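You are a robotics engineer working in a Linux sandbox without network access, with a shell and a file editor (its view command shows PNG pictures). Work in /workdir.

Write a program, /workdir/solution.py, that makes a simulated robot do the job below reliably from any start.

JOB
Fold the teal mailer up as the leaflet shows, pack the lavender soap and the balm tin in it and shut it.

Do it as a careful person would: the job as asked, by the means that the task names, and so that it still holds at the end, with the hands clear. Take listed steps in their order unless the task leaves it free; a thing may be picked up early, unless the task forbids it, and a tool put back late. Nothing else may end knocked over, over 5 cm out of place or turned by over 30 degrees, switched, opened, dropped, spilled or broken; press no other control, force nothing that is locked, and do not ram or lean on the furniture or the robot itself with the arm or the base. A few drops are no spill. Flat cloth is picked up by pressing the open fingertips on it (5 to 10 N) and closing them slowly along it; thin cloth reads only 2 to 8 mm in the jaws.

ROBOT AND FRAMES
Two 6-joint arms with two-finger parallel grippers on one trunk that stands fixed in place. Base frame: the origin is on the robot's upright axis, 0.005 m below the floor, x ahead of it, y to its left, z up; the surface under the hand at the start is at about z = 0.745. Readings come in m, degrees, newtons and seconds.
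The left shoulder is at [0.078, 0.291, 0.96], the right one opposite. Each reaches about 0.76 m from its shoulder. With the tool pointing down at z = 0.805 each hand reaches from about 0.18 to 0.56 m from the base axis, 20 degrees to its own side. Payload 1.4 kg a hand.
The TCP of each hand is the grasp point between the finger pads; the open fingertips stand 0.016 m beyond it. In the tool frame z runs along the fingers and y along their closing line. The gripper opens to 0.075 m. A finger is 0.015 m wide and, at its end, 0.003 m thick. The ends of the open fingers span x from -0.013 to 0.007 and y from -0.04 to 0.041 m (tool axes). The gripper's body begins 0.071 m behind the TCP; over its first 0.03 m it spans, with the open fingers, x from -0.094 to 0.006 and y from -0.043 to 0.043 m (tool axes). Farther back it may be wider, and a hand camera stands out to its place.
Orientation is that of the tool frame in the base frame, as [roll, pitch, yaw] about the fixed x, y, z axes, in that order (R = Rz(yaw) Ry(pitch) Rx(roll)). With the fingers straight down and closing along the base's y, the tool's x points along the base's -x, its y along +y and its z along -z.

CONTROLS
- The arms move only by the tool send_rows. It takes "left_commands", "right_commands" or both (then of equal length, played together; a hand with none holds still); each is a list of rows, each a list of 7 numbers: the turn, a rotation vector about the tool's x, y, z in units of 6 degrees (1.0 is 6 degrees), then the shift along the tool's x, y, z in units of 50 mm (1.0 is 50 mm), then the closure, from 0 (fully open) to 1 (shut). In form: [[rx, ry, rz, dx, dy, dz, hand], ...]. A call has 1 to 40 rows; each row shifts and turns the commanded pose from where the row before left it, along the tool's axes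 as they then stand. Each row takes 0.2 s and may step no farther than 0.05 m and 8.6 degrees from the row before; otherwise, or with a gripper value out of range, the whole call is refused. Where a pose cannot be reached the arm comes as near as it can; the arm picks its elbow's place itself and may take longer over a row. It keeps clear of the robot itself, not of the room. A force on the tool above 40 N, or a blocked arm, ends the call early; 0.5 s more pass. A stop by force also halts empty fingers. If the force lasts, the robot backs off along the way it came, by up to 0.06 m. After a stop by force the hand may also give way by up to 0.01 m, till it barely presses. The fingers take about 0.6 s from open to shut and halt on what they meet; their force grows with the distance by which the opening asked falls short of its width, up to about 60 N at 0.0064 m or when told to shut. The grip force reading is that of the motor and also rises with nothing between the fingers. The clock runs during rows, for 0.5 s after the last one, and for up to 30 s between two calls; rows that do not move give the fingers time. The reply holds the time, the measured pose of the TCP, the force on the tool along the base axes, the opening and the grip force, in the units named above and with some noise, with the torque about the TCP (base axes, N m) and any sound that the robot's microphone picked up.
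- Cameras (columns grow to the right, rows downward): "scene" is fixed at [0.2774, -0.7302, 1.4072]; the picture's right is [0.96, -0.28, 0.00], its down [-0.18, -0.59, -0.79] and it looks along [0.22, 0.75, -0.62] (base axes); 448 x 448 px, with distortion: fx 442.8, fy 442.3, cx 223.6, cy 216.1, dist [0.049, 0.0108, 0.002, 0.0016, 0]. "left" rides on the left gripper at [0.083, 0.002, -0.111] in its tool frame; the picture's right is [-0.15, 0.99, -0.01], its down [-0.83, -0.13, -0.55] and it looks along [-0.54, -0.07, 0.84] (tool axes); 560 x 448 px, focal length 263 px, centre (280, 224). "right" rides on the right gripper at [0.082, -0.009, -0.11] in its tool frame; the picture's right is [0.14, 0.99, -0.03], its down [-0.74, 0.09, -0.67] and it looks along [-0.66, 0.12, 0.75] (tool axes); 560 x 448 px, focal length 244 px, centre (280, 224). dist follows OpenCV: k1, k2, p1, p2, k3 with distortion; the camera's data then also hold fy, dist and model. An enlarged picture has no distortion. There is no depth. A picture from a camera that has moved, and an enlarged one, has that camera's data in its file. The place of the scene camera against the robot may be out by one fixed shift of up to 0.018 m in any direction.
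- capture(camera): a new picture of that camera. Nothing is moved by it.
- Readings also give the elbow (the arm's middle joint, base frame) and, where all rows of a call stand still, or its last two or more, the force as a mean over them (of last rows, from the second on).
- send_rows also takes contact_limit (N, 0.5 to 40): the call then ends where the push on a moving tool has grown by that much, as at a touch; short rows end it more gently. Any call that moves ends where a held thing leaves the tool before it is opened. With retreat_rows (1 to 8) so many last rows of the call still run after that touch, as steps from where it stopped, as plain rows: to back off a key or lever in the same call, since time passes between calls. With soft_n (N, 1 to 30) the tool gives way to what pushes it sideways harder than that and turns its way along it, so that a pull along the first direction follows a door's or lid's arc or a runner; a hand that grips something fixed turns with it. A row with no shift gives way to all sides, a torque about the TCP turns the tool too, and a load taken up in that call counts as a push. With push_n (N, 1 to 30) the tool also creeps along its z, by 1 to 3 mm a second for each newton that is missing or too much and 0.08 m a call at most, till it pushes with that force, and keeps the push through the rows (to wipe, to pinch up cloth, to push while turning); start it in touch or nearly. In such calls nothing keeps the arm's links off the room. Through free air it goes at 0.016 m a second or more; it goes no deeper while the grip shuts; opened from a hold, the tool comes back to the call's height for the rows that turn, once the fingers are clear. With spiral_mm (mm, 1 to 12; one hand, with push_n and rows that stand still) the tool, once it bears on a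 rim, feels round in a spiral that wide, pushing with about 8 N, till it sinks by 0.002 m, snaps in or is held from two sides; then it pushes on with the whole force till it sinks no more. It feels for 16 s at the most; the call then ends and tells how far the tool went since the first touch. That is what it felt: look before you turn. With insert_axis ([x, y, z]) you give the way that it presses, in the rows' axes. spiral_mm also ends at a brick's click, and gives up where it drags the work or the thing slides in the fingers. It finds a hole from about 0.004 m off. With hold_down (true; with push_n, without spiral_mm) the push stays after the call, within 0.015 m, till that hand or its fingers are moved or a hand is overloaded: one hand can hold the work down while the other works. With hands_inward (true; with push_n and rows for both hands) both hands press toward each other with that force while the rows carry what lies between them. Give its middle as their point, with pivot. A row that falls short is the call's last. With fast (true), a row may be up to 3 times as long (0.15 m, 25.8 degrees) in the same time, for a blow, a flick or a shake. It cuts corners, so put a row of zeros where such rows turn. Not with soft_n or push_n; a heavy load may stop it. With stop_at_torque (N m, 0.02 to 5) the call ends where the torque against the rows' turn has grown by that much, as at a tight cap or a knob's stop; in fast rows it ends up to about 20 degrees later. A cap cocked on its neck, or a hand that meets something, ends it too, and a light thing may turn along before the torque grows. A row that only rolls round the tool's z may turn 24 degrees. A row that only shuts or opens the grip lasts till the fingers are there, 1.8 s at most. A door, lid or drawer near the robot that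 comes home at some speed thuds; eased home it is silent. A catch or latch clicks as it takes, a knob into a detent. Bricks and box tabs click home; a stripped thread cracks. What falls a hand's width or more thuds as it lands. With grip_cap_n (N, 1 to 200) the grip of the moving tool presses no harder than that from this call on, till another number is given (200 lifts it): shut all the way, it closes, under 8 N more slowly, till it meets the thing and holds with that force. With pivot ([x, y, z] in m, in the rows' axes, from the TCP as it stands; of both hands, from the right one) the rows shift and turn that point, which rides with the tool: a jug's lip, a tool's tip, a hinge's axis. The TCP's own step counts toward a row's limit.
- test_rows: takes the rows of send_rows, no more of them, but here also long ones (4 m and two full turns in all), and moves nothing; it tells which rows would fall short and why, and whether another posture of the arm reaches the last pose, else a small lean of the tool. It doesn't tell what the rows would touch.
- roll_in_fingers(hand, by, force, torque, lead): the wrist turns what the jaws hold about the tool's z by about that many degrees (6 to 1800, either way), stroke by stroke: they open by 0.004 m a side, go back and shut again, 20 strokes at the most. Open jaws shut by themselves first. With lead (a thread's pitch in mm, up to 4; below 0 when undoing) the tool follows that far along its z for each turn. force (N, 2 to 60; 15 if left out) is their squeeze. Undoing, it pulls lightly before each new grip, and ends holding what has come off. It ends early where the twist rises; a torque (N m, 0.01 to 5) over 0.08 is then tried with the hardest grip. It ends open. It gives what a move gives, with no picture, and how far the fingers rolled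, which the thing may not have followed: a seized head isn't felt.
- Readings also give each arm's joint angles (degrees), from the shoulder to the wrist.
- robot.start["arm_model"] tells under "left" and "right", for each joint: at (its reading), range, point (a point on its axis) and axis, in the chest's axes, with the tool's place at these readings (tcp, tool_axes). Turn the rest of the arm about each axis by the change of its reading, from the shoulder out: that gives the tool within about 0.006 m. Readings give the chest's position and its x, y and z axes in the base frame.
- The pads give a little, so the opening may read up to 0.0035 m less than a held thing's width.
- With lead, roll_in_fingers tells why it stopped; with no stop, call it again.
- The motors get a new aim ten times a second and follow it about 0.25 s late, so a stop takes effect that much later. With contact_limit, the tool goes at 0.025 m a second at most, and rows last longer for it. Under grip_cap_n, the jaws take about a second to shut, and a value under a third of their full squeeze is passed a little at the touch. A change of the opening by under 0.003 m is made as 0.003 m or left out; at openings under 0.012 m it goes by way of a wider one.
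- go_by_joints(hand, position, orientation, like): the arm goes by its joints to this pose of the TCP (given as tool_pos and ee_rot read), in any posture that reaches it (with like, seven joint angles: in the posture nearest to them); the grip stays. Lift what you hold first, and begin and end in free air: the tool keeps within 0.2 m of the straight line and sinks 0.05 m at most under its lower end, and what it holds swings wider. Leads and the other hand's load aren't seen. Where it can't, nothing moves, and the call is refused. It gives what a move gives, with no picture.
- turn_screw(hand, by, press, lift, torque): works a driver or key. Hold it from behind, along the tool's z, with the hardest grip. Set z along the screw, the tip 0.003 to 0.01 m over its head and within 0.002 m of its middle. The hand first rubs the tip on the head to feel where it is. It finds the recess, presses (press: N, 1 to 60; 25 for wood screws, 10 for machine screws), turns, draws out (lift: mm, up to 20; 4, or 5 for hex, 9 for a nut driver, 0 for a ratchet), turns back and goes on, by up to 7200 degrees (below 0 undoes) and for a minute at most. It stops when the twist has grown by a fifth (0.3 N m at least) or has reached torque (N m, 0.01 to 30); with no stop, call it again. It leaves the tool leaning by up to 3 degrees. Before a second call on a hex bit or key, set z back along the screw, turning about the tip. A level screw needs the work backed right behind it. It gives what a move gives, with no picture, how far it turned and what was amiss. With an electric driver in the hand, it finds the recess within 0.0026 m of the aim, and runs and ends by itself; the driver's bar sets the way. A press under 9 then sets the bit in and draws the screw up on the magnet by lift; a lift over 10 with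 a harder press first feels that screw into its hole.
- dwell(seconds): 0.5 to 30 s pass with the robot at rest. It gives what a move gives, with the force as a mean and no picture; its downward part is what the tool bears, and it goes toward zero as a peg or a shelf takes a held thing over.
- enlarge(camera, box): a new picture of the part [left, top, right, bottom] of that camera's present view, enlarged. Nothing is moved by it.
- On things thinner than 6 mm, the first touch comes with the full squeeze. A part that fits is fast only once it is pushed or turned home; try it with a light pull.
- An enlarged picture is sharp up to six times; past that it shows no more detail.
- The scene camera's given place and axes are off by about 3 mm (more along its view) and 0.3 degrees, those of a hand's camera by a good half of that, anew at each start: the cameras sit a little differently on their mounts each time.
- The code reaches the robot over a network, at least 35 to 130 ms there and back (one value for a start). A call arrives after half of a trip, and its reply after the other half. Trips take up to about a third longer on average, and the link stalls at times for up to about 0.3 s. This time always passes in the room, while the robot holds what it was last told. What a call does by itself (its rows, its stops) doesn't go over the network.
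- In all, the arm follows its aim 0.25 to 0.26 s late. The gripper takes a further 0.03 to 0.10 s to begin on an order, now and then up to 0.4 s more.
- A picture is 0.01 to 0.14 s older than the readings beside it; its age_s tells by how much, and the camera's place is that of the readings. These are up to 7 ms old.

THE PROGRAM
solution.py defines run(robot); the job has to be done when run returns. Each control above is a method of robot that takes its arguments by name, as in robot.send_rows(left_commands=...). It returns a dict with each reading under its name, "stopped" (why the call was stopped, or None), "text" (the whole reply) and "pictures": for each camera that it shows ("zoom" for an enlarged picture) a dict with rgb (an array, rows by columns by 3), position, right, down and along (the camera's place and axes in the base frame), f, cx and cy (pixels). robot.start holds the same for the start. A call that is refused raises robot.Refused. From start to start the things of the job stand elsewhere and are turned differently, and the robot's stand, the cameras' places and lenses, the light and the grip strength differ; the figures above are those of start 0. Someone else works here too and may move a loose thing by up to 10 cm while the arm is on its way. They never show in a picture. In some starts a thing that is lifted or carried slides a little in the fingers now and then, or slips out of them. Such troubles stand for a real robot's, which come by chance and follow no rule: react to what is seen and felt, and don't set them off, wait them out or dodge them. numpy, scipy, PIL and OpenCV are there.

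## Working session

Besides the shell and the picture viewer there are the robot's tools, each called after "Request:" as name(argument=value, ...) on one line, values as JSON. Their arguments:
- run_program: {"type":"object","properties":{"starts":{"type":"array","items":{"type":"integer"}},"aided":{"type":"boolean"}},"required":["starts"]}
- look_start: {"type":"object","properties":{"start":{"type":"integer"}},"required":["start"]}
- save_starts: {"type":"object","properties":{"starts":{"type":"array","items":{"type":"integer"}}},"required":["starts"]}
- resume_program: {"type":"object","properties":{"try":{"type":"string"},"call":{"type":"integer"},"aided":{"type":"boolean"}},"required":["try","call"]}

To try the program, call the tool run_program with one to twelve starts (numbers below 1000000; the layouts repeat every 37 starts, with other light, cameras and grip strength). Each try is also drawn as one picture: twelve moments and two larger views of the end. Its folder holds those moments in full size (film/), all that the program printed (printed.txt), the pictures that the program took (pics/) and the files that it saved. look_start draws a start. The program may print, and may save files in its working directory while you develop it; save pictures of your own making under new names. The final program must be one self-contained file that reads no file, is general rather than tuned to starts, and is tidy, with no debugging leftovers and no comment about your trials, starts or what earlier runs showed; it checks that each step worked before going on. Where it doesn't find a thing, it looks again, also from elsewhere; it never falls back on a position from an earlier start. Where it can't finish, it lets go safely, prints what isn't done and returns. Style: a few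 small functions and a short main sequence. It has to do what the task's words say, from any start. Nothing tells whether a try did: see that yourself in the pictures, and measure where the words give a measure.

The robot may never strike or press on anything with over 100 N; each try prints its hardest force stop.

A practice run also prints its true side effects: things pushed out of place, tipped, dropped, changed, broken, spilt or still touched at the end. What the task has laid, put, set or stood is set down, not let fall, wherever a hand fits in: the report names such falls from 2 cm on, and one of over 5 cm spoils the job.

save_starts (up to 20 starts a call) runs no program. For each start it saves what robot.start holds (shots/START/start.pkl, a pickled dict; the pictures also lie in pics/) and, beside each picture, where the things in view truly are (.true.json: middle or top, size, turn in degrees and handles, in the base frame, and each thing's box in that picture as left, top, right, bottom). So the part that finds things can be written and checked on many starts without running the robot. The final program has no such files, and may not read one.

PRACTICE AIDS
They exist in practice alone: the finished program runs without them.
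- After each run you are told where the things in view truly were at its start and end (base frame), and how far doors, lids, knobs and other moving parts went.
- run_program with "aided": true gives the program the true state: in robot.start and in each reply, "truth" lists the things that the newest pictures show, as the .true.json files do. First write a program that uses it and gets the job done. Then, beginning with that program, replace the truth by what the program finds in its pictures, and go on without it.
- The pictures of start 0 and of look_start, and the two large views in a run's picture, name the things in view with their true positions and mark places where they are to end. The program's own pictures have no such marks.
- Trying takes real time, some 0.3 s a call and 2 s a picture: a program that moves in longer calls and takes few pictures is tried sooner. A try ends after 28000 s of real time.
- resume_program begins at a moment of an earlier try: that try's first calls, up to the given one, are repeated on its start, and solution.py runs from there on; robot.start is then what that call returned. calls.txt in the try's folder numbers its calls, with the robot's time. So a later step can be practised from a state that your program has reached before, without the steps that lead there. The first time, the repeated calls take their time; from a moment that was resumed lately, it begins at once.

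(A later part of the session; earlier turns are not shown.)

Request:
run_program(starts=[9], aided=true)

```text
start 9: the program ran to its end; ended at 37 s after 41 calls; force stops 0; side effects: none; picture: runs/003_start9/film.png
truly, at the start (base frame, m): teal mailer middle [0.485, 0.068, 0.751], turned -70.0 degrees; lavender soap middle [0.592, -0.214, 0.761], turned -162.0 degrees; teal mailer inside top [0.489, 0.07, 0.752], turned -70.0 degrees; balm tin middle [0.588, 0.316, 0.758], turned 156.0 degrees; teal mailer left inner wall middle [0.418, 0.248, 0.751], turned to 0.0 degrees (shut 90.0, open 0.0); teal mailer left wall top middle [0.431, 0.215, 0.751], turned to 0.0 degrees (shut 90.0, open 0.0)
truly, at the end (base frame, m): teal mailer middle [0.485, 0.068, 0.751], turned -70.0 degrees; lavender soap middle [0.592, -0.214, 0.761], turned -162.0 degrees; teal mailer inside top [0.489, 0.07, 0.752], turned -70.0 degrees; balm tin middle [0.588, 0.316, 0.758], turned 156.0 degrees; teal mailer front wall middle [0.402, 0.038, 0.751], turned to 0.0 degrees (shut 90.0, open 0.0); teal mailer right front ear middle [0.441, -0.065, 0.751], turned to -0.0 degrees (shut 90.0, open 0.0); teal mailer left front ear middle [0.365, 0.141, 0.751], turned to -0.0 degrees (shut 90.0, open 0.0); teal mailer right outer wall middle [0.527, -0.045, 0.751], turned to -0.0 degrees (shut 90.0, open 0.0); teal mailer right wall top middle [0.539, -0.079, 0.751], turned to 0.0 degrees (shut 90.0, open 0.0); teal mailer left outer wall middle [0.443, 0.182, 0.751], turned to -0.0 degrees (shut 90.0, open 0.0); teal mailer right inner wall middle [0.551, -0.112, 0.751], turned to 0.0 degrees (shut 90.0, open 0.0); teal mailer back wall middle [0.569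, 0.099, 0.751], turned to -0.0 degrees (shut 90.0, open 0.0); teal mailer left wall top middle [0.431, 0.215, 0.751], turned to 0.0 degrees (shut 90.0, open 0.0); teal mailer right back ear middle [0.605, -0.005, 0.751], turned to 0.0 degrees (shut 90.0, open 0.0); teal mailer left inner wall middle [0.418, 0.248, 0.751], turned to 0.0 degrees (shut 90.0, open 0.0); teal mailer left back ear middle [0.529, 0.202, 0.751], turned to 0.0 degrees (shut 90.0, open 0.0)
truly, parts that move: teal mailer left inner wall turns from 90 (shut) to 0 (open) degrees: 0 at the start, 0 to 0 on the way, 0 at the end; teal mailer left wall top turns from 90 (shut) to 0 (open) degrees: 0 at the start, 0 to 0 on the way, 0 at the end; teal mailer right front ear turns from 90 (shut) to 0 (open) degrees: -0 at the start, -0 to -0 on the way, -0 at the end; teal mailer front wall turns from 90 (shut) to 0 (open) degrees: 0 at the start, 0 to 0 on the way, 0 at the end; teal mailer right wall top turns from 90 (shut) to 0 (open) degrees: 0 at the start, 0 to 0 on the way, 0 at the end; teal mailer right outer wall turns from 90 (shut) to 0 (open) degrees: -0 at the start, -0 to -0 on the way, -0 at the end; teal mailer right inner wall turns from 90 (shut) to 0 (open) degrees: 0 at the start, 0 to 0 on the way, 0 at the end; teal mailer left front ear turns from 90 (shut) to 0 (open) degrees: -0 at the start, -0 to -0 on the way, -0 at the end
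  0.2012] [-2.2, -1.7, -1.4] [25.0, 20.6, 0.0, 84.4, 74.5, 89.5, 24.8] None 17.4 0.63 [] 16
right [0.35, -0.14600000000000002, 0.96] [-0.0015  0.0013  0.0013] [ 0.6002 -0.1995  0.101 ] [-2.0, -0.9, -0.6] [24.8, 20.6, 0.0, 84.4, 74.6, 89.5, 24.8] None 18.1 0.39 [] 16
right [0.35, -0.14800000000000002, 0.96] [-0.0013  0.0029  0.0013] [ 0.6   -0.2    0.001] [-0.1, 0.2, 0.2] [24.8, 20.6, 0.0, 84.4, 74.5, 89.5, 24.8] None 18.9 0.38 [] 16
right [0.35, -0.15000000000000002, 0.96] [-0.0007  0.004   0.0012] [ 0.5996 -0.201  -0.199 ] [0.0, -0.1, -0.4] [24.6, 20.6, 0.0, 84.4, 74.5, 89.5, 24.7] None 19.7 0.37 [] 16
left [0.4, 0.25, 0.95] [-0.0051  0.0026  0.001 ] [-0.3939  0.7035 -0.9975] [-1.7, 0.0, -0.4] [7.0, 25.3, 0.0, 80.2, 75.1, 89.6, 6.0] None 22.3 1.25 [] 16
left [0.38, 0.0, 0.9] [0.0005 0.0045 0.0021] [ 1.9006 -0.8128  0.7971] [-2.4, 0.8, -0.2] [29.2, 51.6, 0.0, 56.3, 74.9, 52.2, -0.9] None 24.6 1.35 [] 16
left [0.38, 0.0, 0.9] [-0.0002  0.002   0.0038] [ 1.0581 -0.6698  0.6321] [-2.1, 0.1, -1.3] [29.3, 51.6, 0.0, 56.2, 74.9, 51.3, -1.1] None 25.4 0.39 [] 16
pic 0.5488853454589844 16
left [0.38, 0.0, 0.9] [-0.0002  0.0015  0.0043] [ 0.8858 -0.5685  0.6395] [-1.4, 0.8, 0.0] [29.3, 51.6, 0.0, 56.2, 74.9, 51.1, -1.0] None 27.0 0.75 [] 16
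left [0.38, 0.0, 0.9] [-0.0002  0.0015  0.0043] [ 0.8858 -0.5685  0.6395] [-1.9, 1.1, -0.6] [29.3, 51.6, 0.0, 56.2, 74.9, 51.1, -1.0] None 27.8 0.38 [] 16
pic 0.6458220481872559 16
left [0.38, 0.0, 0.9] [-0.0034  0.0003 -0.0028] [ 0.5301 -0.3377 -1.753 ] [0.6, -0.5, -0.5] [26.8, 51.4, 0.0, 62.9, 72.5, 51.2, 37.6] None 30.1 1.14 [] 16
left [0.38, 0.0, 0.9] [-0.0033 -0.0002 -0.0026] [ 0.9176  0.1174 -1.0948] [-0.5, 0.3, 0.3] [26.8, 51.4, 0.0, 62.9, 72.5, 51.2, 38.5] None 30.8 0.38 [] 16
pic 0.5405173301696777 16
left [0.38, 0.0, 0.9] [-0.0065 -0.0004 -0.0114] [ 0.6242  0.4459 -2.3947] [2.6, -0.2, -0.4] [25.2, 45.8, 0.0, 77.0, 66.4, 51.2, 79.9] None 33.0 1.13 [] 16
left [0.38, 0.0, 0.9] [-0.004  -0.0016 -0.0109] [ 1.0537  0.8309 -1.0403] [2.0, -0.8, 0.0] [25.2, 45.7, 0.0, 77.1, 66.0, 51.2, 81.6] None 33.8 0.65 [] 16
pic 0.5419135093688965 16
left [0.38, 0.0, 0.9] [-0.0036 -0.0011 -0.0109] [ 1.053   0.8318 -0.9403] [2.1, 0.0, -0.7] [25.1, 45.7, 0.0, 77.1, 66.0, 51.2, 81.6] None 35.2 0.62 [] 16
left [0.38, 0.0, 0.9] [-0.0036 -0.0011 -0.0109] [ 1.053   0.8318 -0.9403] [1.9, -1.6, -0.9] [25.1, 45.7, 0.0, 77.1, 66.0, 51.2, 81.6] None 36.0 0.39 [] 16
pic 0.5359086990356445 16
taken ['stopped', 'text', 'taken', 'truth', 'pictures'] 16
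16
```

```bash
cd /workdir && head -45 runs/003_start9/printed.txt | cut -c1-260; head -5 runs/003_start9/calls.txt | cut -c1-300; python3 -c "
from PIL import Image
import glob
W=Image.new('RGB',(448*3,448*2))
for i,n in enumerate(['g0','g1','g2','g3','g4']):
    W.paste(Image.open(f'runs/003_start9/{n}.png').point(lambda v:255*(v/255)**0.6),(448*(i%3),448*(i//3)))
W.save('tmp/a.png'); print(Image.open('runs/003_start9/film.png').size, Image.open(sorted(glob.glob('runs/003_start9/film/*'))[5]).size)
"
```

```text
/workdir/runs/003_start9
right [0.35, -0.15, 0.95] [-0.0001 -0.0012 -0.001 ] [ 0.7048 -0.3914  1.4024] [-1.8, 0.1, -1.0] [23.9, 20.3, 0.0, 87.5, 71.6, 89.5, 22.5] None 2.6 1.34 [] 16
time_s: 2.6
left_tool_pos: [0.245, 0.4855, 1.0202]
left_ee_rot: [179.9, 0.0, -179.4]
left_wrist_force: [-0.9, -0.5, 0.9]
left_wrist_torque: [0.04, 0.02, 0.01]
left_finger_gap: 0.075
left_finger_force: 0.1
left_joint angles: [-39.0, 5.5, 0.0, 89.6, 84.8, 90.0, -38.5]
left_elbow: [0.095, 0.3291, 1.2231]
right_tool_pos: [0.3499, -0.1512, 0.949]
right_ee_rot: [179.3, 0.4, -178.6]
right_wrist_force: [-1.8, 0.1, -1.0]
right_wrist_torque: [-0.03, 0.02, 0.01]
right_finger_gap: 0.075
right_finger_force: 0.0
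right_joint angles: [23.9, 20.3, 0.0, 87.5, 71.6, 89.5, 22.5]
right_elbow: [0.162, -0.2551, 1.208]
right joints allow a turn about the tool's z of: [90.0, -150.0]
chest position: [-0.0001, -0.0001, 0.9601]
chest axes: [[1.0, 0.0, 0.0], [0.0, 1.0, 0.0], [0.0, 0.0, 1.0]]
['stopped', 'text', 'time_s', 'left_tool_pos', 'left_ee_rot', 'left_wrist_force', 'left_wrist_torque', 'left_finger_gap', 'left_finger_force', 'left_joint angles', 'left_elbow', 'right_tool_pos', 'right_ee_rot', 'right_wrist_force', 'right_wrist_torque', 'righ
right [0.35, -0.15, 0.95] [-0.0021 -0.001  -0.0005] [0.4995 0.1026 0.5996] [-1.8, -1.5, 0.2] [24.0, 20.4, 0.0, 87.5, 72.1, 89.5, 23.4] None 3.3 0.39 [] 16
right [0.35, -0.15, 0.95] [-0.0021 -0.001  -0.0005] [0.4995 0.1026 0.5996] [-1.3, -1.0, -1.2] [24.0, 20.4, 0.0, 87.5, 72.1, 89.5, 23.4] None 4.1 0.38 [] 16
right [0.35, -0.15, 0.95] [-0.0021 -0.001  -0.0005] [0.4995 0.1026 0.5996] [-2.3, -0.9, -1.3] [24.0, 20.4, 0.0, 87.5, 72.1, 89.5, 23.4] None 4.9 0.37 [] 16
right [0.35, -0.15, 0.95] [-0.0021 -0.001  -0.0005] [0.4995 0.1026 0.5996] [-2.4, -1.2, -0.4] [24.0, 20.4, 0.0, 87.5, 72.1, 89.5, 23.4] None 5.7 0.38 [] 16
right [0.35, -0.15, 0.95] [-0.0021 -0.001  -0.0005] [0.4995 0.1026 0.5996] [-2.4, -1.3, -0.5] [24.0, 20.4, 0.0, 87.5, 72.1, 89.5, 23.4] None 6.5 0.64 [] 16
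right [0.35, -0.15, 0.952] [-0.0019 -0.0012 -0.0003] [0.4995 0.1026 0.5996] [-2.7, -1.0, -0.7] [24.0, 20.3, 0.0, 87.0, 72.6, 89.5, 23.4] None 7.2 0.42 [] 16
right [0.35, -0.15, 0.954] [-0.002  -0.0012 -0.0006] [0.4995 0.1026 0.5996] [-1.9, -0.3, -1.0] [24.0, 20.3, 0.0, 86.6, 73.0, 89.5, 23.4] None 8.0 0.42 [] 16
right [0.35, -0.15, 0.956] [-0.0026 -0.0018 -0.0013] [0.3987 0.3017 0.4989] [-1.5, -0.5, -0.8] [23.9, 20.3, 0.0, 86.3, 73.5, 89.5, 23.4] None 8.8 0.4 [] 16
right [0.35, -0.15, 0.958] [-0.0037 -0.0015 -0.0031] [0.2979 0.4016 0.5989] [-1.9, -0.9, -1.3] [24.1, 20.3, 0.0, 86.4, 73.6, 89.5, 23.4] None 9.6 0.41 [] 16
right [0.35, -0.15, 0.96] [-0.0028 -0.0014 -0.0026] [0.3984 0.3021 0.5989] [-0.8, -1.0, -0.5] [24.0, 20.3, 0.0, 85.7, 74.0, 89.5, 23.4] None 10.3 0.39 [] 16
right [0.35, -0.15, 0.96] [-0.0031 -0.0015 -0.0025] [0.3984 0.3021 0.5989] [-1.8, -1.1, -1.0] [24.0, 20.3, 0.0, 85.7, 74.1, 89.5, 23.4] None 11.1 0.38 [] 16
right [0.35, -0.148, 0.96] [-0.0025 -0.0025 -0.0015] [0.4991 0.2022 0.4991] [-2.1, -1.7, -0.2] [24.1, 20.3, 0.0, 85.5, 74.2, 89.5, 23.6] None 11.9 0.57 [] 16
right [0.35, -0.146, 0.96] [-0.0019 -0.0027 -0.0003] [ 0.6003 -0.0979  0.4005] [-1.1, -0.6, 0.1] [24.3, 20.3, 0.0, 85.1, 74.3, 89.5, 23.9] None 12.7 0.4 [] 16
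right [0.35, -0.144, 0.96] [-0.0013 -0.0029  0.0007] [ 0.701  -0.2976  0.4018] [-2.3, -1.3, -0.1] [24.5, 20.4, 0.0, 84.8, 74.3, 89.5, 24.2] None 13.5 0.39 [] 16
right [0.35, -0.142, 0.96] [-0.0015 -0.0026  0.0011] [ 0.7008 -0.2982  0.3018] [-1.4, -0.6, -1.3] [24.9, 20.5, 0.0, 84.5, 74.3, 89.5, 24.5] None 14.2 0.38 [] 16
right [0.35, -0.13999999999999999, 0.96] [-0.0018 -0.0029  0.0013] [ 0.701  -0.3982  0.3024] [-2.2, -0.7, -0.9] [25.1, 20.6, 0.0, 84.4, 74.4, 89.5, 24.8] None 15.0 0.38 [] 16
right [0.35, -0.14, 0.96] [-0.0017 -0.0029  0.0013] [ 0.701  -0.3982  0.3024] [-2.8, -1.5, -1.2] [25.1, 20.6, 0.0, 84.4, 74.4, 89.5, 24.8] None 15.8 0.4 [] 16
right [0.35, -0.14200000000000002, 0.96] [-0.0018 -0.001   0.0013] [ 0.7008 -0.2982  0.3018] [-2.3, -1.5, -0.9] [25.1, 20.6, 0.0, 84.4, 74.4, 89.5, 24.8] None 16.6 0.4 [] 16
right [0.35, -0.14400000000000002, 0.96] [-0.0018  0.0003  0.0015] [ 0.7003 -0.1988  0.2012] [-2.2, -1.7, -1.4] [25.0, 20.6, 0.0, 84.4, 74.5, 89.5, 24.8] None 17.4 0.63 [] 16
right [0.35, -0.14600000000000002, 0.96] [-0.0015  0.0013  0.0013] [ 0.6002 -0.1995  0.101 ] [-2.0, -0.9, -0.6] [24.8, 20.6, 0.0, 84.4, 74.6, 89.5, 24.8] None 18.1 0.39 [] 16
right [0.35, -0.14800000000000002, 0.96] [-0.0013  0.0029  0.0013] [ 0.6   -0.2    0.001] [-0.1, 0.2, 0.2] [24.8, 20.6, 0.0, 84.4, 74.5, 89.5, 24.8] None 18.9 0.38 [] 16
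right [0.35, -0.15000000000000002, 0.96] [-0.0007  0.004   0.0012] [ 0.5996 -0.201  -0.199 ] [0.0, -0.1, -0.4] [24.6, 20.6, 0.0, 84.4, 74.5, 89.5, 24.7] None 19.7 0.37 [] 16
1 2.6 s send_rows
2 3.3 s send_rows
3 4.1 s send_rows
4 4.9 s send_rows
5 5.7 s send_rows
(1280, 1000) (640, 400)
```

View /workdir/tmp/a.png

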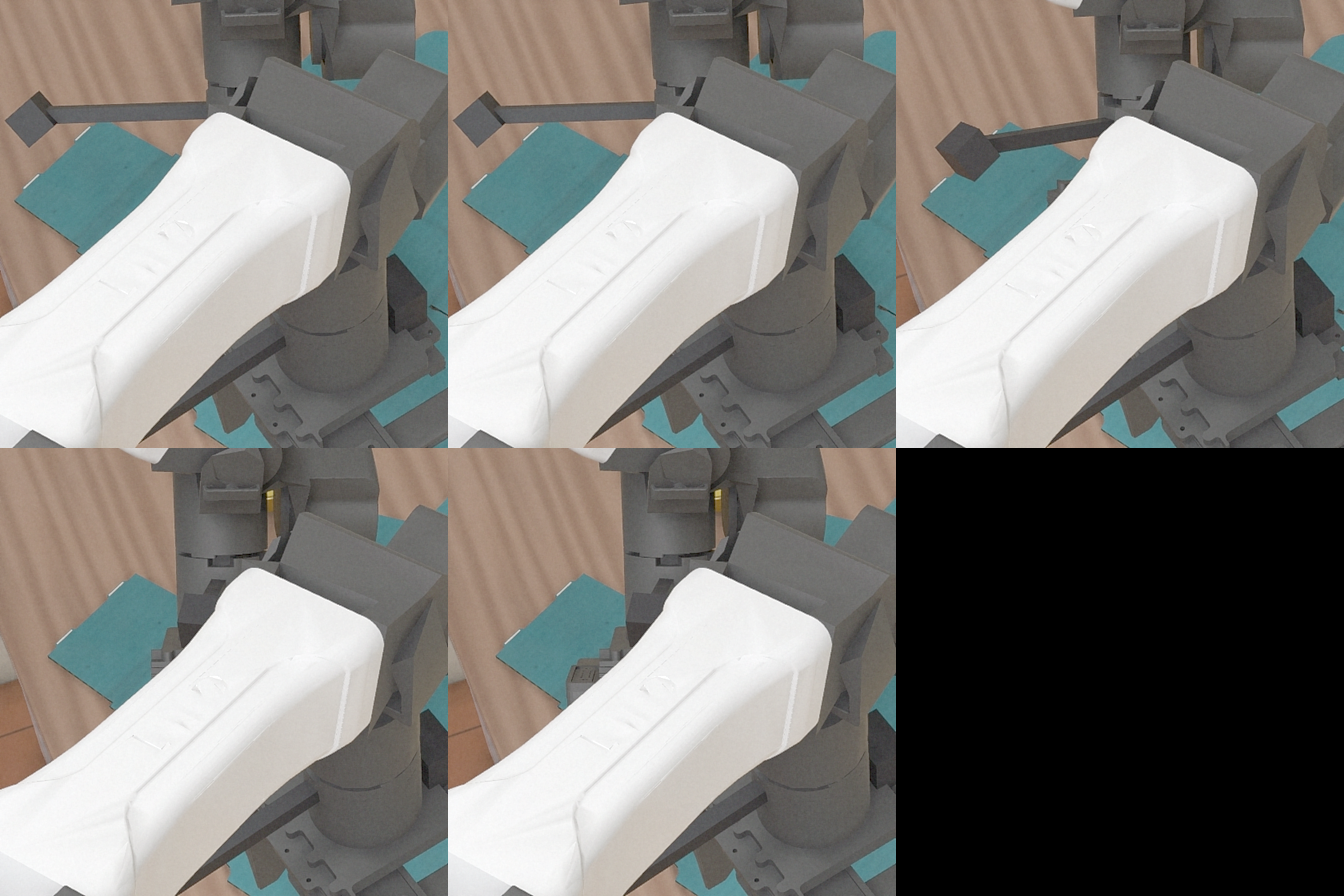

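View /workdir/runs/003_start9/film.png

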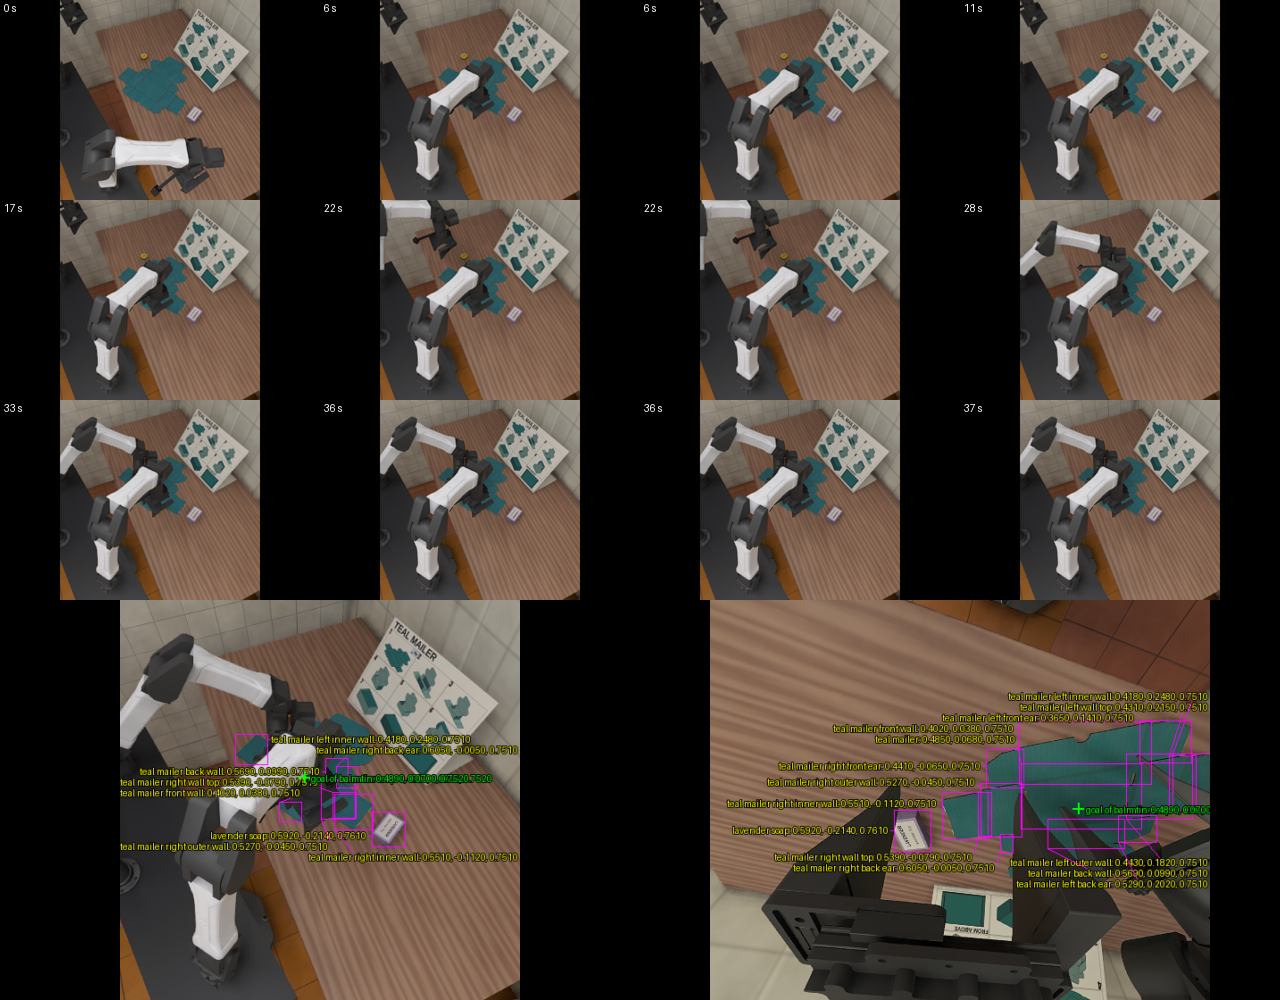

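```bash
cd /workdir && mkdir -p dev && cat > dev/lib.py <<'EOF'
import numpy as np, pickle, time
from PIL import Image, ImageDraw
from scipy.spatial.transform import Rotation as Ro
np.set_printoptions(precision=1,suppress=True,linewidth=200)
H=('left','right')
def unit(v): v=np.array(v,float); return v/np.linalg.norm(v)
def rot(axis,deg): return Ro.from_rotvec(unit(axis)*np.radians(deg)).as_matrix()
X,Y,Z=np.eye(3)
def frame(z,x):
    z=unit(z); x=np.array(x,float); x=unit(x-z*(x@z)); return np.column_stack([x,np.cross(z,x),z])
def pose(r,h): return np.array(r[h+'_tool_pos']), Ro.from_euler('xyz',r[h+'_ee_rot'],degrees=True).as_matrix()
SH={'front wall':'F','back wall':'B','lid':'L','tuck flap':'T','left front ear':'lfe','right front ear':'rfe','left back ear':'lbe','right back ear':'rbe','left outer wall':'lo','left wall top':'lt','left inner wall':'li','right outer wall':'ro','right wall top':'rt','right inner wall':'ri','left lid wing':'lw','right lid wing':'rw'}
class Bot:
    def __init__(s,robot,cmd=None):
        s.robot=robot; s.r=robot.start
        if 'left_tool_pos' not in s.r: s.r=robot.dwell(seconds=0.5)
        s.cmd={h:pose(s.r,h) for h in H}; s.g={h:float(np.clip(1-s.r[h+'_finger_gap']/0.075,0,1)) for h in H}
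        s.pics=[]; s.n=0
        s.sc=robot.capture(camera='scene')['pictures']['scene']; s.n+=1
    def sync(s,h): s.cmd[h]=pose(s.r,h)
    def tip(s,h):
        p,R=pose(s.r,h); return p+R@[0,0,0.016]
    def go(s,left=None,right=None,step=0.025,ang=7,**kw):
        """each: list of (tip,R,g) waypoints; same count for both"""
        W={h:w for h,w in(('left',left),('right',right)) if w is not None}
        W={h:([w] if isinstance(w,tuple) else w) for h,w in W.items()}
        rows={h:[] for h in W}
        for k in range(max(len(w) for w in W.values())):
            seg={};n=1
            for h,w in W.items():
                p,R,g=w[min(k,len(w)-1)]; p0,R0=s.cmd[h]; t0=p0+R0@[0,0,0.016]
                if R is None: R=R0
                if p is None: p=t0
                if g is not None: s.g[h]=g
                rv=Ro.from_matrix(R0.T@R).as_rotvec(); seg[h]=(t0,np.array(p,float),R0,rv)
                n=int(max(n,np.ceil(np.linalg.norm(p-t0)/step),np.ceil(np.degrees(np.linalg.norm(rv))/ang)))
            for h,(t0,t1,R0,rv) in seg.items():
                for i in range(1,n+1):
                    R=R0@Ro.from_rotvec(rv*i/n).as_matrix(); p=t0+(t1-t0)*i/n-R@[0,0,0.016]
                    pc,Rc=s.cmd[h]
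                    rows[h].append([float(v) for v in(*(np.degrees(rv/n)/6),*(Rc.T@(p-pc)/0.05),s.g[h])]); s.cmd[h]=(p,R)
        N=len(next(iter(rows.values())))
        for i in range(0,N,40):
            s.r=s.robot.send_rows(**{h+'_commands':v[i:i+40] for h,v in rows.items()},**kw); s.n+=1
            ex={k:v for k,v in s.r.items() if not(k.startswith(('left_','right_','chest','left joints','right joints')) or k in('text','time_s','truth','pictures','stopped'))}
            if ex: print('   #',s.n,ex)
            if s.r['stopped']:
                print('   #',s.n,'STOP',s.r['stopped'])
                for h in W: s.sync(h)
                break
        if 'push_n' in kw:
            for h in W: s.sync(h)
        return s.r
    def truth(s): return {t['name']:t for t in s.r['truth']}
    def box(s):
        T=s.truth(); m=T['teal mailer']; c=np.array(m['centre']); yaw=m['yaw']
        return c,rot(Z,yaw)
    def ang(s): return {SH[k[12:]]:t['now'] for k,t in s.truth().items() if 'now' in t}
    def log(s,tag='',hs=H):
        T=s.truth(); m=T.get('teal mailer')
        o=f"[{s.n}] {tag} "
        if m:
            c,B=s.box(); o+=f"box{m['centre']} y{m['yaw']:.0f} t{m['tilt']} "
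            for h in hs: o+=f"{h[0]}{B.T@(s.tip(h)-c)*1000} F{B.T@s.r[h+'_wrist_force']} "
        print(o+' '.join(f"{k}={v:.0f}" for k,v in sorted(s.ang().items()) if abs(v)>0.9))
    def snap(s,cam,tag='',at=None,w=0.2):
        if at is None: r=s.robot.capture(camera=cam); im=r['pictures'][cam]
        else:
            sc=s.sc
            if cam!='scene': sc=s.robot.capture(camera=cam)['pictures'][cam]; s.n+=1
            d=np.array(at)-sc['position']; z=d@sc['along']; u=sc['cx']+sc['f']*d@sc['right']/z; v=sc['cy']+sc['f']*d@sc['down']/z; k=sc['f']*w/z
            hh,ww=sc['rgb'].shape[:2]; k=min(k,hh/2-1); u=np.clip(u,k,ww-k); v=np.clip(v,k,hh-k)
            r=s.robot.enlarge(camera=cam,box=[int(u-k),int(v-k),int(u+k),int(v+k)]); im=r['pictures']['zoom']
        s.n+=1
        if 'truth' in r: s.r['truth']=r['truth']
        I=Image.fromarray(im['rgb']).point(lambda v:255*(v/255)**0.7); ImageDraw.Draw(I).text((3,3),f'{s.n} {tag}',fill=(255,255,0))
        s.pics.append(I); s.sheet(); return im
    def sheet(s,cols=4,h=336):
        for k in range(0,len(s.pics),12):
            P=s.pics[k:k+12]; w=max(int(I.width*h/I.height) for I in P); Wd=Image.new('RGB',(w*min(cols,len(P)),h*((len(P)+cols-1)//cols)))
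            for i,I in enumerate(P): Wd.paste(I.resize((int(I.width*h/I.height),h),Image.LANCZOS),(w*(i%cols),h*(i//cols)))
            Wd.save(f'sheet{k//12}.png'); 
            try: Wd.save(f'/workdir/tmp/sheet{k//12}.png')
            except Exception: pass
EOF
cat > solution.py <<'EOF'
import sys; sys.path.insert(0,'/workdir/dev')
from lib import *
def run(robot):
    b=Bot(robot); sc=b.sc; out=[]
    p=np.array([0.36,-0.27,0.87])
    v=unit(p+[0,0,0.05]-sc['position'])
    z=unit(-Z+v*v[2]); rt=np.cross(z,v)
    print(v,z,rt)
    for a,g in ((0,0),(0,1),(-45,0),(-90,0),(-90,1),(45,1),(90,1),(90,0)):
        R=frame(z,-X)@rot(Z,a)
        b.go(right=(p,R,g)); b.go(right=(p,R,g)); print(a,b.r['right_joint angles'])
        im=b.snap('scene',str(a),p+R@[-0.03,0,-0.07],0.11); out.append((dict(b.r),im))
    pickle.dump(out,open('g.pkl','wb'))
EOF
```

```text
(no output)
```

Request:
run_program(starts=[11], aided=true)

```text
start 11: the program ran to its end; ended at 27 s after 25 calls; force stops 0; side effects: none; picture: runs/004_start11/film.png
truly, at the start (base frame, m): teal mailer middle [0.345, -0.018, 0.74], turned -104.0 degrees; lavender soap middle [0.251, -0.329, 0.75], turned 178.0 degrees; teal mailer inside top [0.349, -0.019, 0.741], turned -104.0 degrees; balm tin middle [0.483, 0.165, 0.748], turned -169.0 degrees; teal mailer right inner wall middle [0.299, -0.205, 0.74], turned to 0.0 degrees (shut 90.0, open 0.0); teal mailer right wall top middle [0.307, -0.17, 0.74], turned to 0.0 degrees (shut 90.0, open 0.0); teal mailer right outer wall middle [0.316, -0.136, 0.74], turned to -0.0 degrees (shut 90.0, open 0.0); teal mailer right back ear middle [0.404, -0.146, 0.74], turned to 0.0 degrees (shut 90.0, open 0.0); teal mailer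 right front ear middle [0.233, -0.104, 0.74], turned to -0.0 degrees (shut 90.0, open 0.0); teal mailer right lid wing middle [0.492, -0.159, 0.74], turned to 0.0 degrees (shut 90.0, open 0.0); teal mailer back wall middle [0.432, -0.04, 0.74], turned to -0.0 degrees (shut 90.0, open 0.0); teal mailer front wall middle [0.259, 0.003, 0.74], turned to 0.0 degrees (shut 90.0, open 0.0); teal mailer lid middle [0.516, -0.061, 0.74], turned to -0.0 degrees (shut 90.0, open 0.0); teal mailer tuck flap middle [0.598, -0.081, 0.74], turned to -0.0 degrees (shut 90.0, open 0.0); teal mailer left back ear middle [0.457, 0.068, 0.74], turned to 0.0 degrees (shut 90.0, open 0.0); teal mailer left outer wall middle [0.374, 0.099, 0.74], turned to -0.0 degrees (shut 90.0, open 0.0)
truly, at the end (base frame, m): teal mailer middle [0.345, -0.018, 0.74], turned -104.0 degrees; lavender soap middle [0.251, -0.329, 0.75], turned 178.0 degrees; balm tin middle [0.483, 0.165, 0.748], turned -169.0 degrees; teal mailer right inner wall middle [0.299, -0.205, 0.74], turned to 0.0 degrees (shut 90.0, open 0.0); teal mailer right wall top middle [0.307, -0.17, 0.74], turned to 0.0 degrees (shut 90.0, open 0.0); teal mailer right back ear middle [0.404, -0.146, 0.74], turned to 0.0 degrees (shut 90.0, open 0.0); teal mailer right outer wall middle [0.316, -0.136, 0.74], turned to -0.0 degrees (shut 90.0, open 0.0); teal mailer right lid wing middle [0.492, -0.159, 0.74], turned to 0.0 degrees (shut 90.0, open 0.0); teal mailer right front ear middle [0.233, -0.104, 0.74], turned to -0.0 degrees (shut 90.0, open 0.0); teal mailer back wall middle [0.432, -0.04, 0.74], turned to -0.0 degrees (shut 90.0, open 0.0); teal mailer lid middle [0.516, -0.061, 0.74], turned to -0.0 degrees (shut 90.0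, open 0.0); teal mailer front wall middle [0.259, 0.003, 0.74], turned to 0.0 degrees (shut 90.0, open 0.0); teal mailer tuck flap middle [0.598, -0.081, 0.74], turned to -0.0 degrees (shut 90.0, open 0.0); teal mailer left back ear middle [0.457, 0.068, 0.74], turned to 0.0 degrees (shut 90.0, open 0.0); teal mailer left lid wing middle [0.541, 0.037, 0.74], turned to 0.0 degrees (shut 90.0, open 0.0); teal mailer left outer wall middle [0.374, 0.099, 0.74], turned to -0.0 degrees (shut 90.0, open 0.0)
truly, parts that move: teal mailer right inner wall turns from 90 (shut) to 0 (open) degrees: 0 at the start, 0 to 0 on the way, 0 at the end; teal mailer right wall top turns from 90 (shut) to 0 (open) degrees: 0 at the start, 0 to 0 on the way, 0 at the end; teal mailer right outer wall turns from 90 (shut) to 0 (open) degrees: -0 at the start, -0 to -0 on the way, -0 at the end; teal mailer right back ear turns from 90 (shut) to 0 (open) degrees: 0 at the start, 0 to 0 on the way, 0 at the end; teal mailer right front ear turns from 90 (shut) to 0 (open) degrees: -0 at the start, -0 to -0 on the way, -0 at the end; teal mailer right lid wing turns from 90 (shut) to 0 (open) degrees: 0 at the start, 0 to 0 on the way, 0 at the end; teal mailer back wall turns from 90 (shut) to 0 (open) degrees: -0 at the start, -0 to -0 on the way, -0 at the end; teal mailer front wall turns from 90 (shut) to 0 (open) degrees: 0 at the start, 0 to 0 on the way, 0 at the end
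[ 0.1  0.6 -0.8] [-0.1 -0.8 -0.6] [ 1.  -0.2  0. ]
0 [23.8, 45.4, 0.0, 81.4, 86.4, 129.3, 39.7]
0 [23.8, 45.4, 0.0, 81.3, 86.4, 129.3, 39.7]
-45 [27.1, 48.1, 0.0, 81.1, 86.3, 129.1, 0.2]
-90 [30.9, 47.9, 0.0, 88.5, 83.9, 126.7, -41.3]
-90 [30.9, 47.9, 0.0, 88.8, 83.6, 126.7, -41.3]
45 [23.0, 41.5, 0.0, 85.2, 86.7, 130.3, 82.9]
   # 20 {'right hand out of reach, approached as far as the arm can': 'row 6 (row 6: joint 4, 6 at its end (1 is at the shoulder); short by 0.001 m and 5.0 degrees)'}
90 [23.0, 35.8, 0.0, 92.0, 86.6, 130.3, 117.0]
90 [23.0, 35.8, 0.0, 92.0, 86.6, 130.3, 116.9]
```

```bash
cd /workdir && ls tmp; cat > tmp/g.py <<'EOF'
import sys; sys.path.insert(0,'dev')
from lib import *
import cv2
out=pickle.load(open('runs/004_start11/g.pkl','rb'))
W=np.zeros((448*2,448*4,3),np.uint8)
for i,(r,im) in enumerate(out):
    I=(255*(im['rgb']/255.)**0.55).astype(np.uint8).copy(); p,R=pose(r,'right')
    def pr(q):
        d=p+R@np.array(q)-im['position']; z=d@im['along']; return int(im['cx']+im['f']*d@im['right']/z),int(im['cy']+im['f']*d@im['down']/z)
    for z in (0.016,0,-0.02,-0.04,-0.06,-0.08,-0.1):
        for t in np.arange(-0.1,0.1,0.02):
            cv2.circle(I,pr([t,0,z] if i in(0,1) else [0,t,z]),1,(255,0,0) if abs(t)>1e-6 else (255,255,0),-1)
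    W[448*(i//4):448*(i//4+1),448*(i%4):448*(i%4+1)]=cv2.resize(I,(448,448))
Image.fromarray(W).save('tmp/a.png')
EOF
python3 tmp/g.py
```

```text
a.png
scenes.png
sheet0.png
```

View /workdir/tmp/a.png

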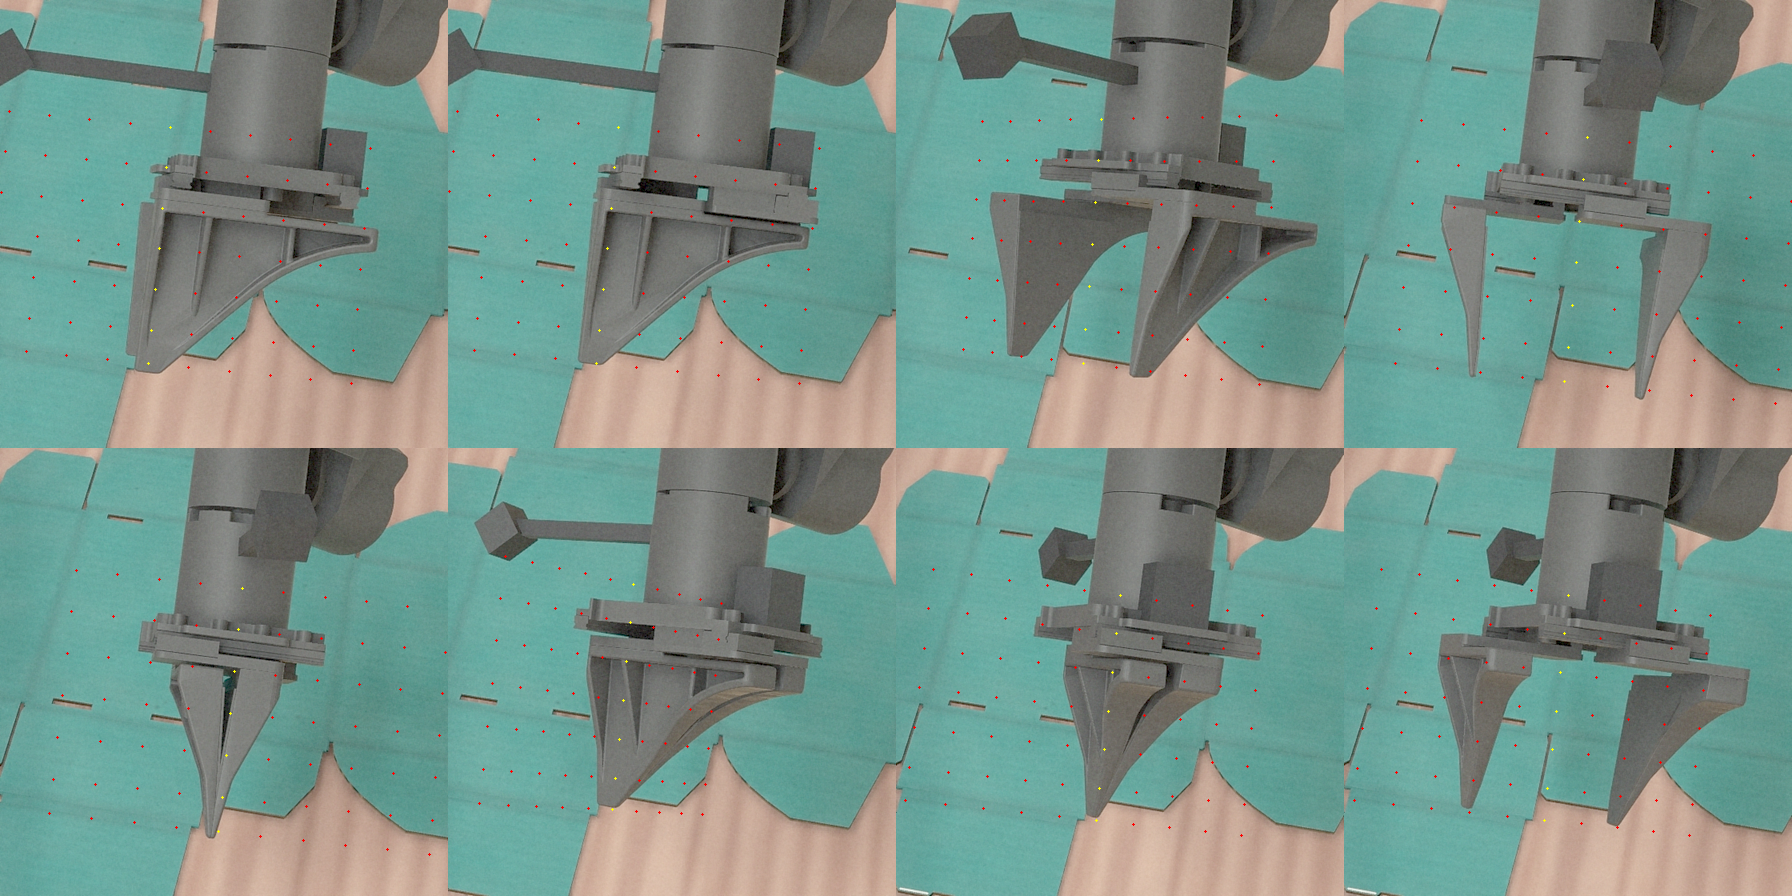

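```bash
cd /workdir && cat > solution.py <<'EOF'
import sys; sys.path.insert(0,'/workdir/dev')
from lib import *
def run(robot):
    b=Bot(robot); c,B=b.box(); P=lambda x,y,z: c+B@np.array([x,y,z])/1000
    RL=B@rot(Y,-25)@frame(-Z,-Y); RR=B@rot(Y,25)@frame(-Z,-Y)
    b.go(left=(P(-60,30,80),RL,1),right=(P(50,-135,80),RR,1)); b.log('above')
    b.go(left=(P(-60,30,15),RL,1),right=(P(50,-135,15),RR,1)); b.log('near')
    for z in (8,4,0,-4,-8,-12):
        b.go(left=(P(-60,30,z),RL,1),right=(P(50,-135,max(z,-6)),RR,1)); b.log(f'z{z}')
    b.snap('scene','',P(0,-60,30),0.15); b.snap('right')
    for y in (-130,-125,-120,-115):
        b.go(right=(P(50,y,-4),RR,1)); b.log(f'y{y}')
    b.snap('right')
    for a in (10,20,30,45,60):
        r=62; t=np.radians(a)
        b.go(right=(P(50,-56.5-r*np.cos(t),r*np.sin(t)-5),RR,1),step=0.005); b.log(f'a{a}')
    b.snap('scene','',P(0,-60,30),0.15); b.snap('right')
    for y,z in ((-75,35),(-110,35),(-60,35),(-110,35),(-40,35),(-110,35),(-20,30),(-110,35)):
        b.go(right=(P(50,y,z),RR,1),step=0.01); b.log(f'y{y}')
        if y==-110: b.snap('scene','',P(0,-60,30),0.15)
    for i in range(3):
        b.r=robot.dwell(seconds=5); b.log('dwell')
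EOF
```

```text
(no output)
```

Request:
run_program(starts=[11], aided=true)

```text
start 11: the program ran to its end; ended at 58 s after 38 calls; force stops 0; side effects: gift is still touched; picture: runs/005_start11/film.png
truly, at the start (base frame, m): teal mailer middle [0.345, -0.018, 0.74], turned -104.0 degrees; lavender soap middle [0.251, -0.329, 0.75], turned 178.0 degrees; teal mailer inside top [0.349, -0.019, 0.741], turned -104.0 degrees; balm tin middle [0.483, 0.165, 0.748], turned -169.0 degrees; teal mailer right inner wall middle [0.299, -0.205, 0.74], turned to 0.0 degrees (shut 90.0, open 0.0); teal mailer right wall top middle [0.307, -0.17, 0.74], turned to 0.0 degrees (shut 90.0, open 0.0); teal mailer right outer wall middle [0.316, -0.136, 0.74], turned to -0.0 degrees (shut 90.0, open 0.0); teal mailer right back ear middle [0.404, -0.146, 0.74], turned to 0.0 degrees (shut 90.0, open 0.0); teal mailer right front ear middle [0.233, -0.104, 0.74], turned to -0.0 degrees (shut 90.0, open 0.0); teal mailer right lid wing middle [0.492, -0.159, 0.74], turned to 0.0 degrees (shut 90.0, open 0.0); teal mailer back wall middle [0.432, -0.04, 0.74], turned to -0.0 degrees (shut 90.0, open 0.0); teal mailer front wall middle [0.259, 0.003, 0.74], turned to 0.0 degrees (shut 90.0, open 0.0); teal mailer lid middle [0.516, -0.061, 0.74], turned to -0.0 degrees (shut 90.0, open 0.0); teal mailer tuck flap middle [0.598, -0.081, 0.74], turned to -0.0 degrees (shut 90.0, open 0.0); teal mailer left back ear middle [0.457, 0.068, 0.74], turned to 0.0 degrees (shut 90.0, open 0.0); teal mailer left outer wall middle [0.374, 0.099, 0.74], turned to -0.0 degrees (shut 90.0, open 0.0)
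truly, at the end (base frame, m): teal mailer middle [0.345, -0.018, 0.74], turned -104.0 degrees; lavender soap middle [0.251, -0.329, 0.75], turned 178.0 degrees; teal mailer inside top [0.349, -0.019, 0.741], turned -104.0 degrees; balm tin middle [0.483, 0.165, 0.748], turned -169.0 degrees; teal mailer left back ear middle [0.457, 0.067, 0.74], turned to 0.0 degrees (shut 90.0, open 0.0); teal mailer left outer wall middle [0.374, 0.099, 0.74], turned to 0.0 degrees (shut 90.0, open 0.0); teal mailer right front ear middle [0.233, -0.104, 0.74], turned to -0.0 degrees (shut 90.0, open 0.0); teal mailer back wall middle [0.432, -0.04, 0.74], turned to 0.0 degrees (shut 90.0, open 0.0); teal mailer left wall top middle [0.383, 0.134, 0.74], turned to 0.0 degrees (shut 90.0, open 0.0); teal mailer front wall middle [0.259, 0.003, 0.74], turned to -0.0 degrees (shut 90.0, open 0.0); teal mailer left inner wall middle [0.391, 0.168, 0.74], turned to 0.0 degrees (shut 90.0, open 0.0); teal mailer left front ear middle [0.286, 0.109, 0.74], turned to 0.0 degrees (shut 90.0, open 0.0); teal mailer left lid wing middle [0.541, 0.037, 0.74], turned to 0.0 degrees (shut 90.0, open 0.0); teal mailer right outer wall middle [0.316, -0.136, 0.74], turned to 0.0 degrees (shut 90.0, open 0.0); teal mailer lid middle [0.516, -0.061, 0.74], turned to -0.0 degrees (shut 90.0, open 0.0); teal mailer right wall top middle [0.307, -0.171, 0.74], turned to -0.0 degrees (shut 90.0, open 0.0)
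truly, parts that move: teal mailer right inner wall turns from 90 (shut) to 0 (open) degrees: 0 at the start, 0 to 0 on the way, 0 at the end; teal mailer right wall top turns from 90 (shut) to 0 (open) degrees: 0 at the start, 0 to 0 on the way, -0 at the end; teal mailer right outer wall turns from 90 (shut) to 0 (open) degrees: -0 at the start, -0 to -0 on the way, 0 at the end; teal mailer right back ear turns from 90 (shut) to 0 (open) degrees: 0 at the start, 0 to 0 on the way, 0 at the end; teal mailer right front ear turns from 90 (shut) to 0 (open) degrees: -0 at the start, -0 to -0 on the way, -0 at the end; teal mailer right lid wing turns from 90 (shut) to 0 (open) degrees: 0 at the start, 0 to 0 on the way, 0 at the end; teal mailer back wall turns from 90 (shut) to 0 (open) degrees: -0 at the start, -0 to -0 on the way, 0 at the end; teal mailer front wall turns from 90 (shut) to 0 (open) degrees: 0 at the start, 0 to 0 on the way, -0 at the end
box[0.345, -0.018, 0.74] y-104 t0 l[-61.6  38.8   6. ] F[-1.3 -0.2  4.1] r[  48.5 -128.4   20.8] F[-0.5 -0.5 -0.7] 
[13] y-125 box[0.345, -0.018, 0.74] y-104 t0 l[-61.5  38.8   6. ] F[-1.9 -1.   3.9] r[  49.8 -124.4   20.7] F[ 0.9 -0.4  1. ] 
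[14] y-120 box[0.345, -0.018, 0.74] y-104 t0 l[-61.5  38.8   6. ] F[-1.8 -0.2  5.2] r[  51.6 -120.3   19.8] F[ 1.4 -1.   0.4] 
[15] y-115 box[0.345, -0.018, 0.74] y-104 t0 l[-61.5  38.8   6. ] F[-1.  -0.6  4.3] r[  50.4 -115.    20.4] F[ 0.6 -0.6  0.2] 
[17] a10 box[0.345, -0.018, 0.74] y-104 t0 l[-61.5  38.8   6. ] F[-1.  -0.5  4.5] r[  57.4 -119.9   20.4] F[ 0.8 -0.9 -1. ] 
[18] a20 box[0.345, -0.018, 0.74] y-104 t0 l[-61.5  38.7   6. ] F[-1.7  0.1  4.8] r[  56.4 -118.4   30.3] F[-0.  -0.4 -1.4] 
[19] a30 box[0.345, -0.018, 0.74] y-104 t0 l[-61.5  38.7   6. ] F[-0.6 -0.8  4.7] r[  56.2 -114.7   40.2] F[ 0.  -0.2 -1.2] 
[20] a45 box[0.345, -0.018, 0.74] y-104 t0 l[-61.5  38.7   6. ] F[-1.2 -0.4  4. ] r[  56.5 -104.3   52. ] F[-0.2 -0.5 -1. ] 
[21] a60 box[0.345, -0.018, 0.74] y-104 t0 l[-61.4  38.7   6. ] F[-1.6 -0.6  4.6] r[ 55.9 -91.9  61.2] F[ 0.9 -0.7 -1.5] 
[24] y-75 box[0.345, -0.018, 0.74] y-104 t0 l[-61.4  38.7   6. ] F[-2.  -1.2  4.8] r[ 58.6 -81.2  55.2] F[ 1.  -0.6 -0.6] 
[25] y-110 box[0.345, -0.018, 0.74] y-104 t0 l[-61.4  38.7   6. ] F[-1.4 -0.5  4.4] r[  53.  -110.9   55.3] F[-1.   1.1 -1.6] 
[27] y-60 box[0.345, -0.018, 0.74] y-104 t0 l[-61.3  38.8   6. ] F[-0.5 -0.8  5.2] r[ 50.9 -59.9  59.9] F[ 1.  -0.9  0.6] 
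[28] y-110 box[0.345, -0.018, 0.74] y-104 t0 l[-61.3  38.8   6. ] F[-1.1 -1.1  4.5] r[  54.3 -110.6   54.7] F[-2.4  1.6 -0.1] 
[30] y-40 box[0.345, -0.018, 0.74] y-104 t0 l[-61.3  38.8   6. ] F[-1.9  0.1  5.1] r[ 50.9 -40.4  59.2] F[ 1.2 -1.6 -0.4] 
[31] y-110 box[0.345, -0.018, 0.74] y-104 t0 l[-61.2  38.8   6. ] F[-1.  -1.3  4.5] r[  52.8 -111.7   54.3] F[-0.7  0.8 -0.7] 
[33] y-20 box[0.345, -0.018, 0.74] y-104 t0 l[-61.2  38.8   6. ] F[-0.6 -1.   3.9] r[ 50.5 -20.   55.1] F[ 0.  -0.1  0.7] 
[34] y-110 box[0.345, -0.018, 0.74] y-104 t0 l[-61.3  38.9   5.9] F[-1.3 -1.   4.3] r[  53.7 -111.2   54.9] F[-0.6  0.5 -0.4] 
[35] dwell box[0.345, -0.018, 0.74] y-104 t0 l[-61.2  38.8   5.9] F[-2.  -1.1  3.7] r[  53.  -110.6   54.8] F[-1.8  0.8  0.6] 
[35] dwell box[0.345, -0.018, 0.74] y-104 t0 l[-61.2  38.8   5.9] F[-1.4  0.6  4.4] r[  53.  -110.6   54.8] F[-1.2  0.9 -1.1] 
[35] dwell box[0.345, -0.018, 0.74] y-104 t0 l[-61.2  38.8   5.9] F[-1.5  0.   4.8] r[  53.  -110.6   54.8] F[-0.8  1.2 -0.8]
```

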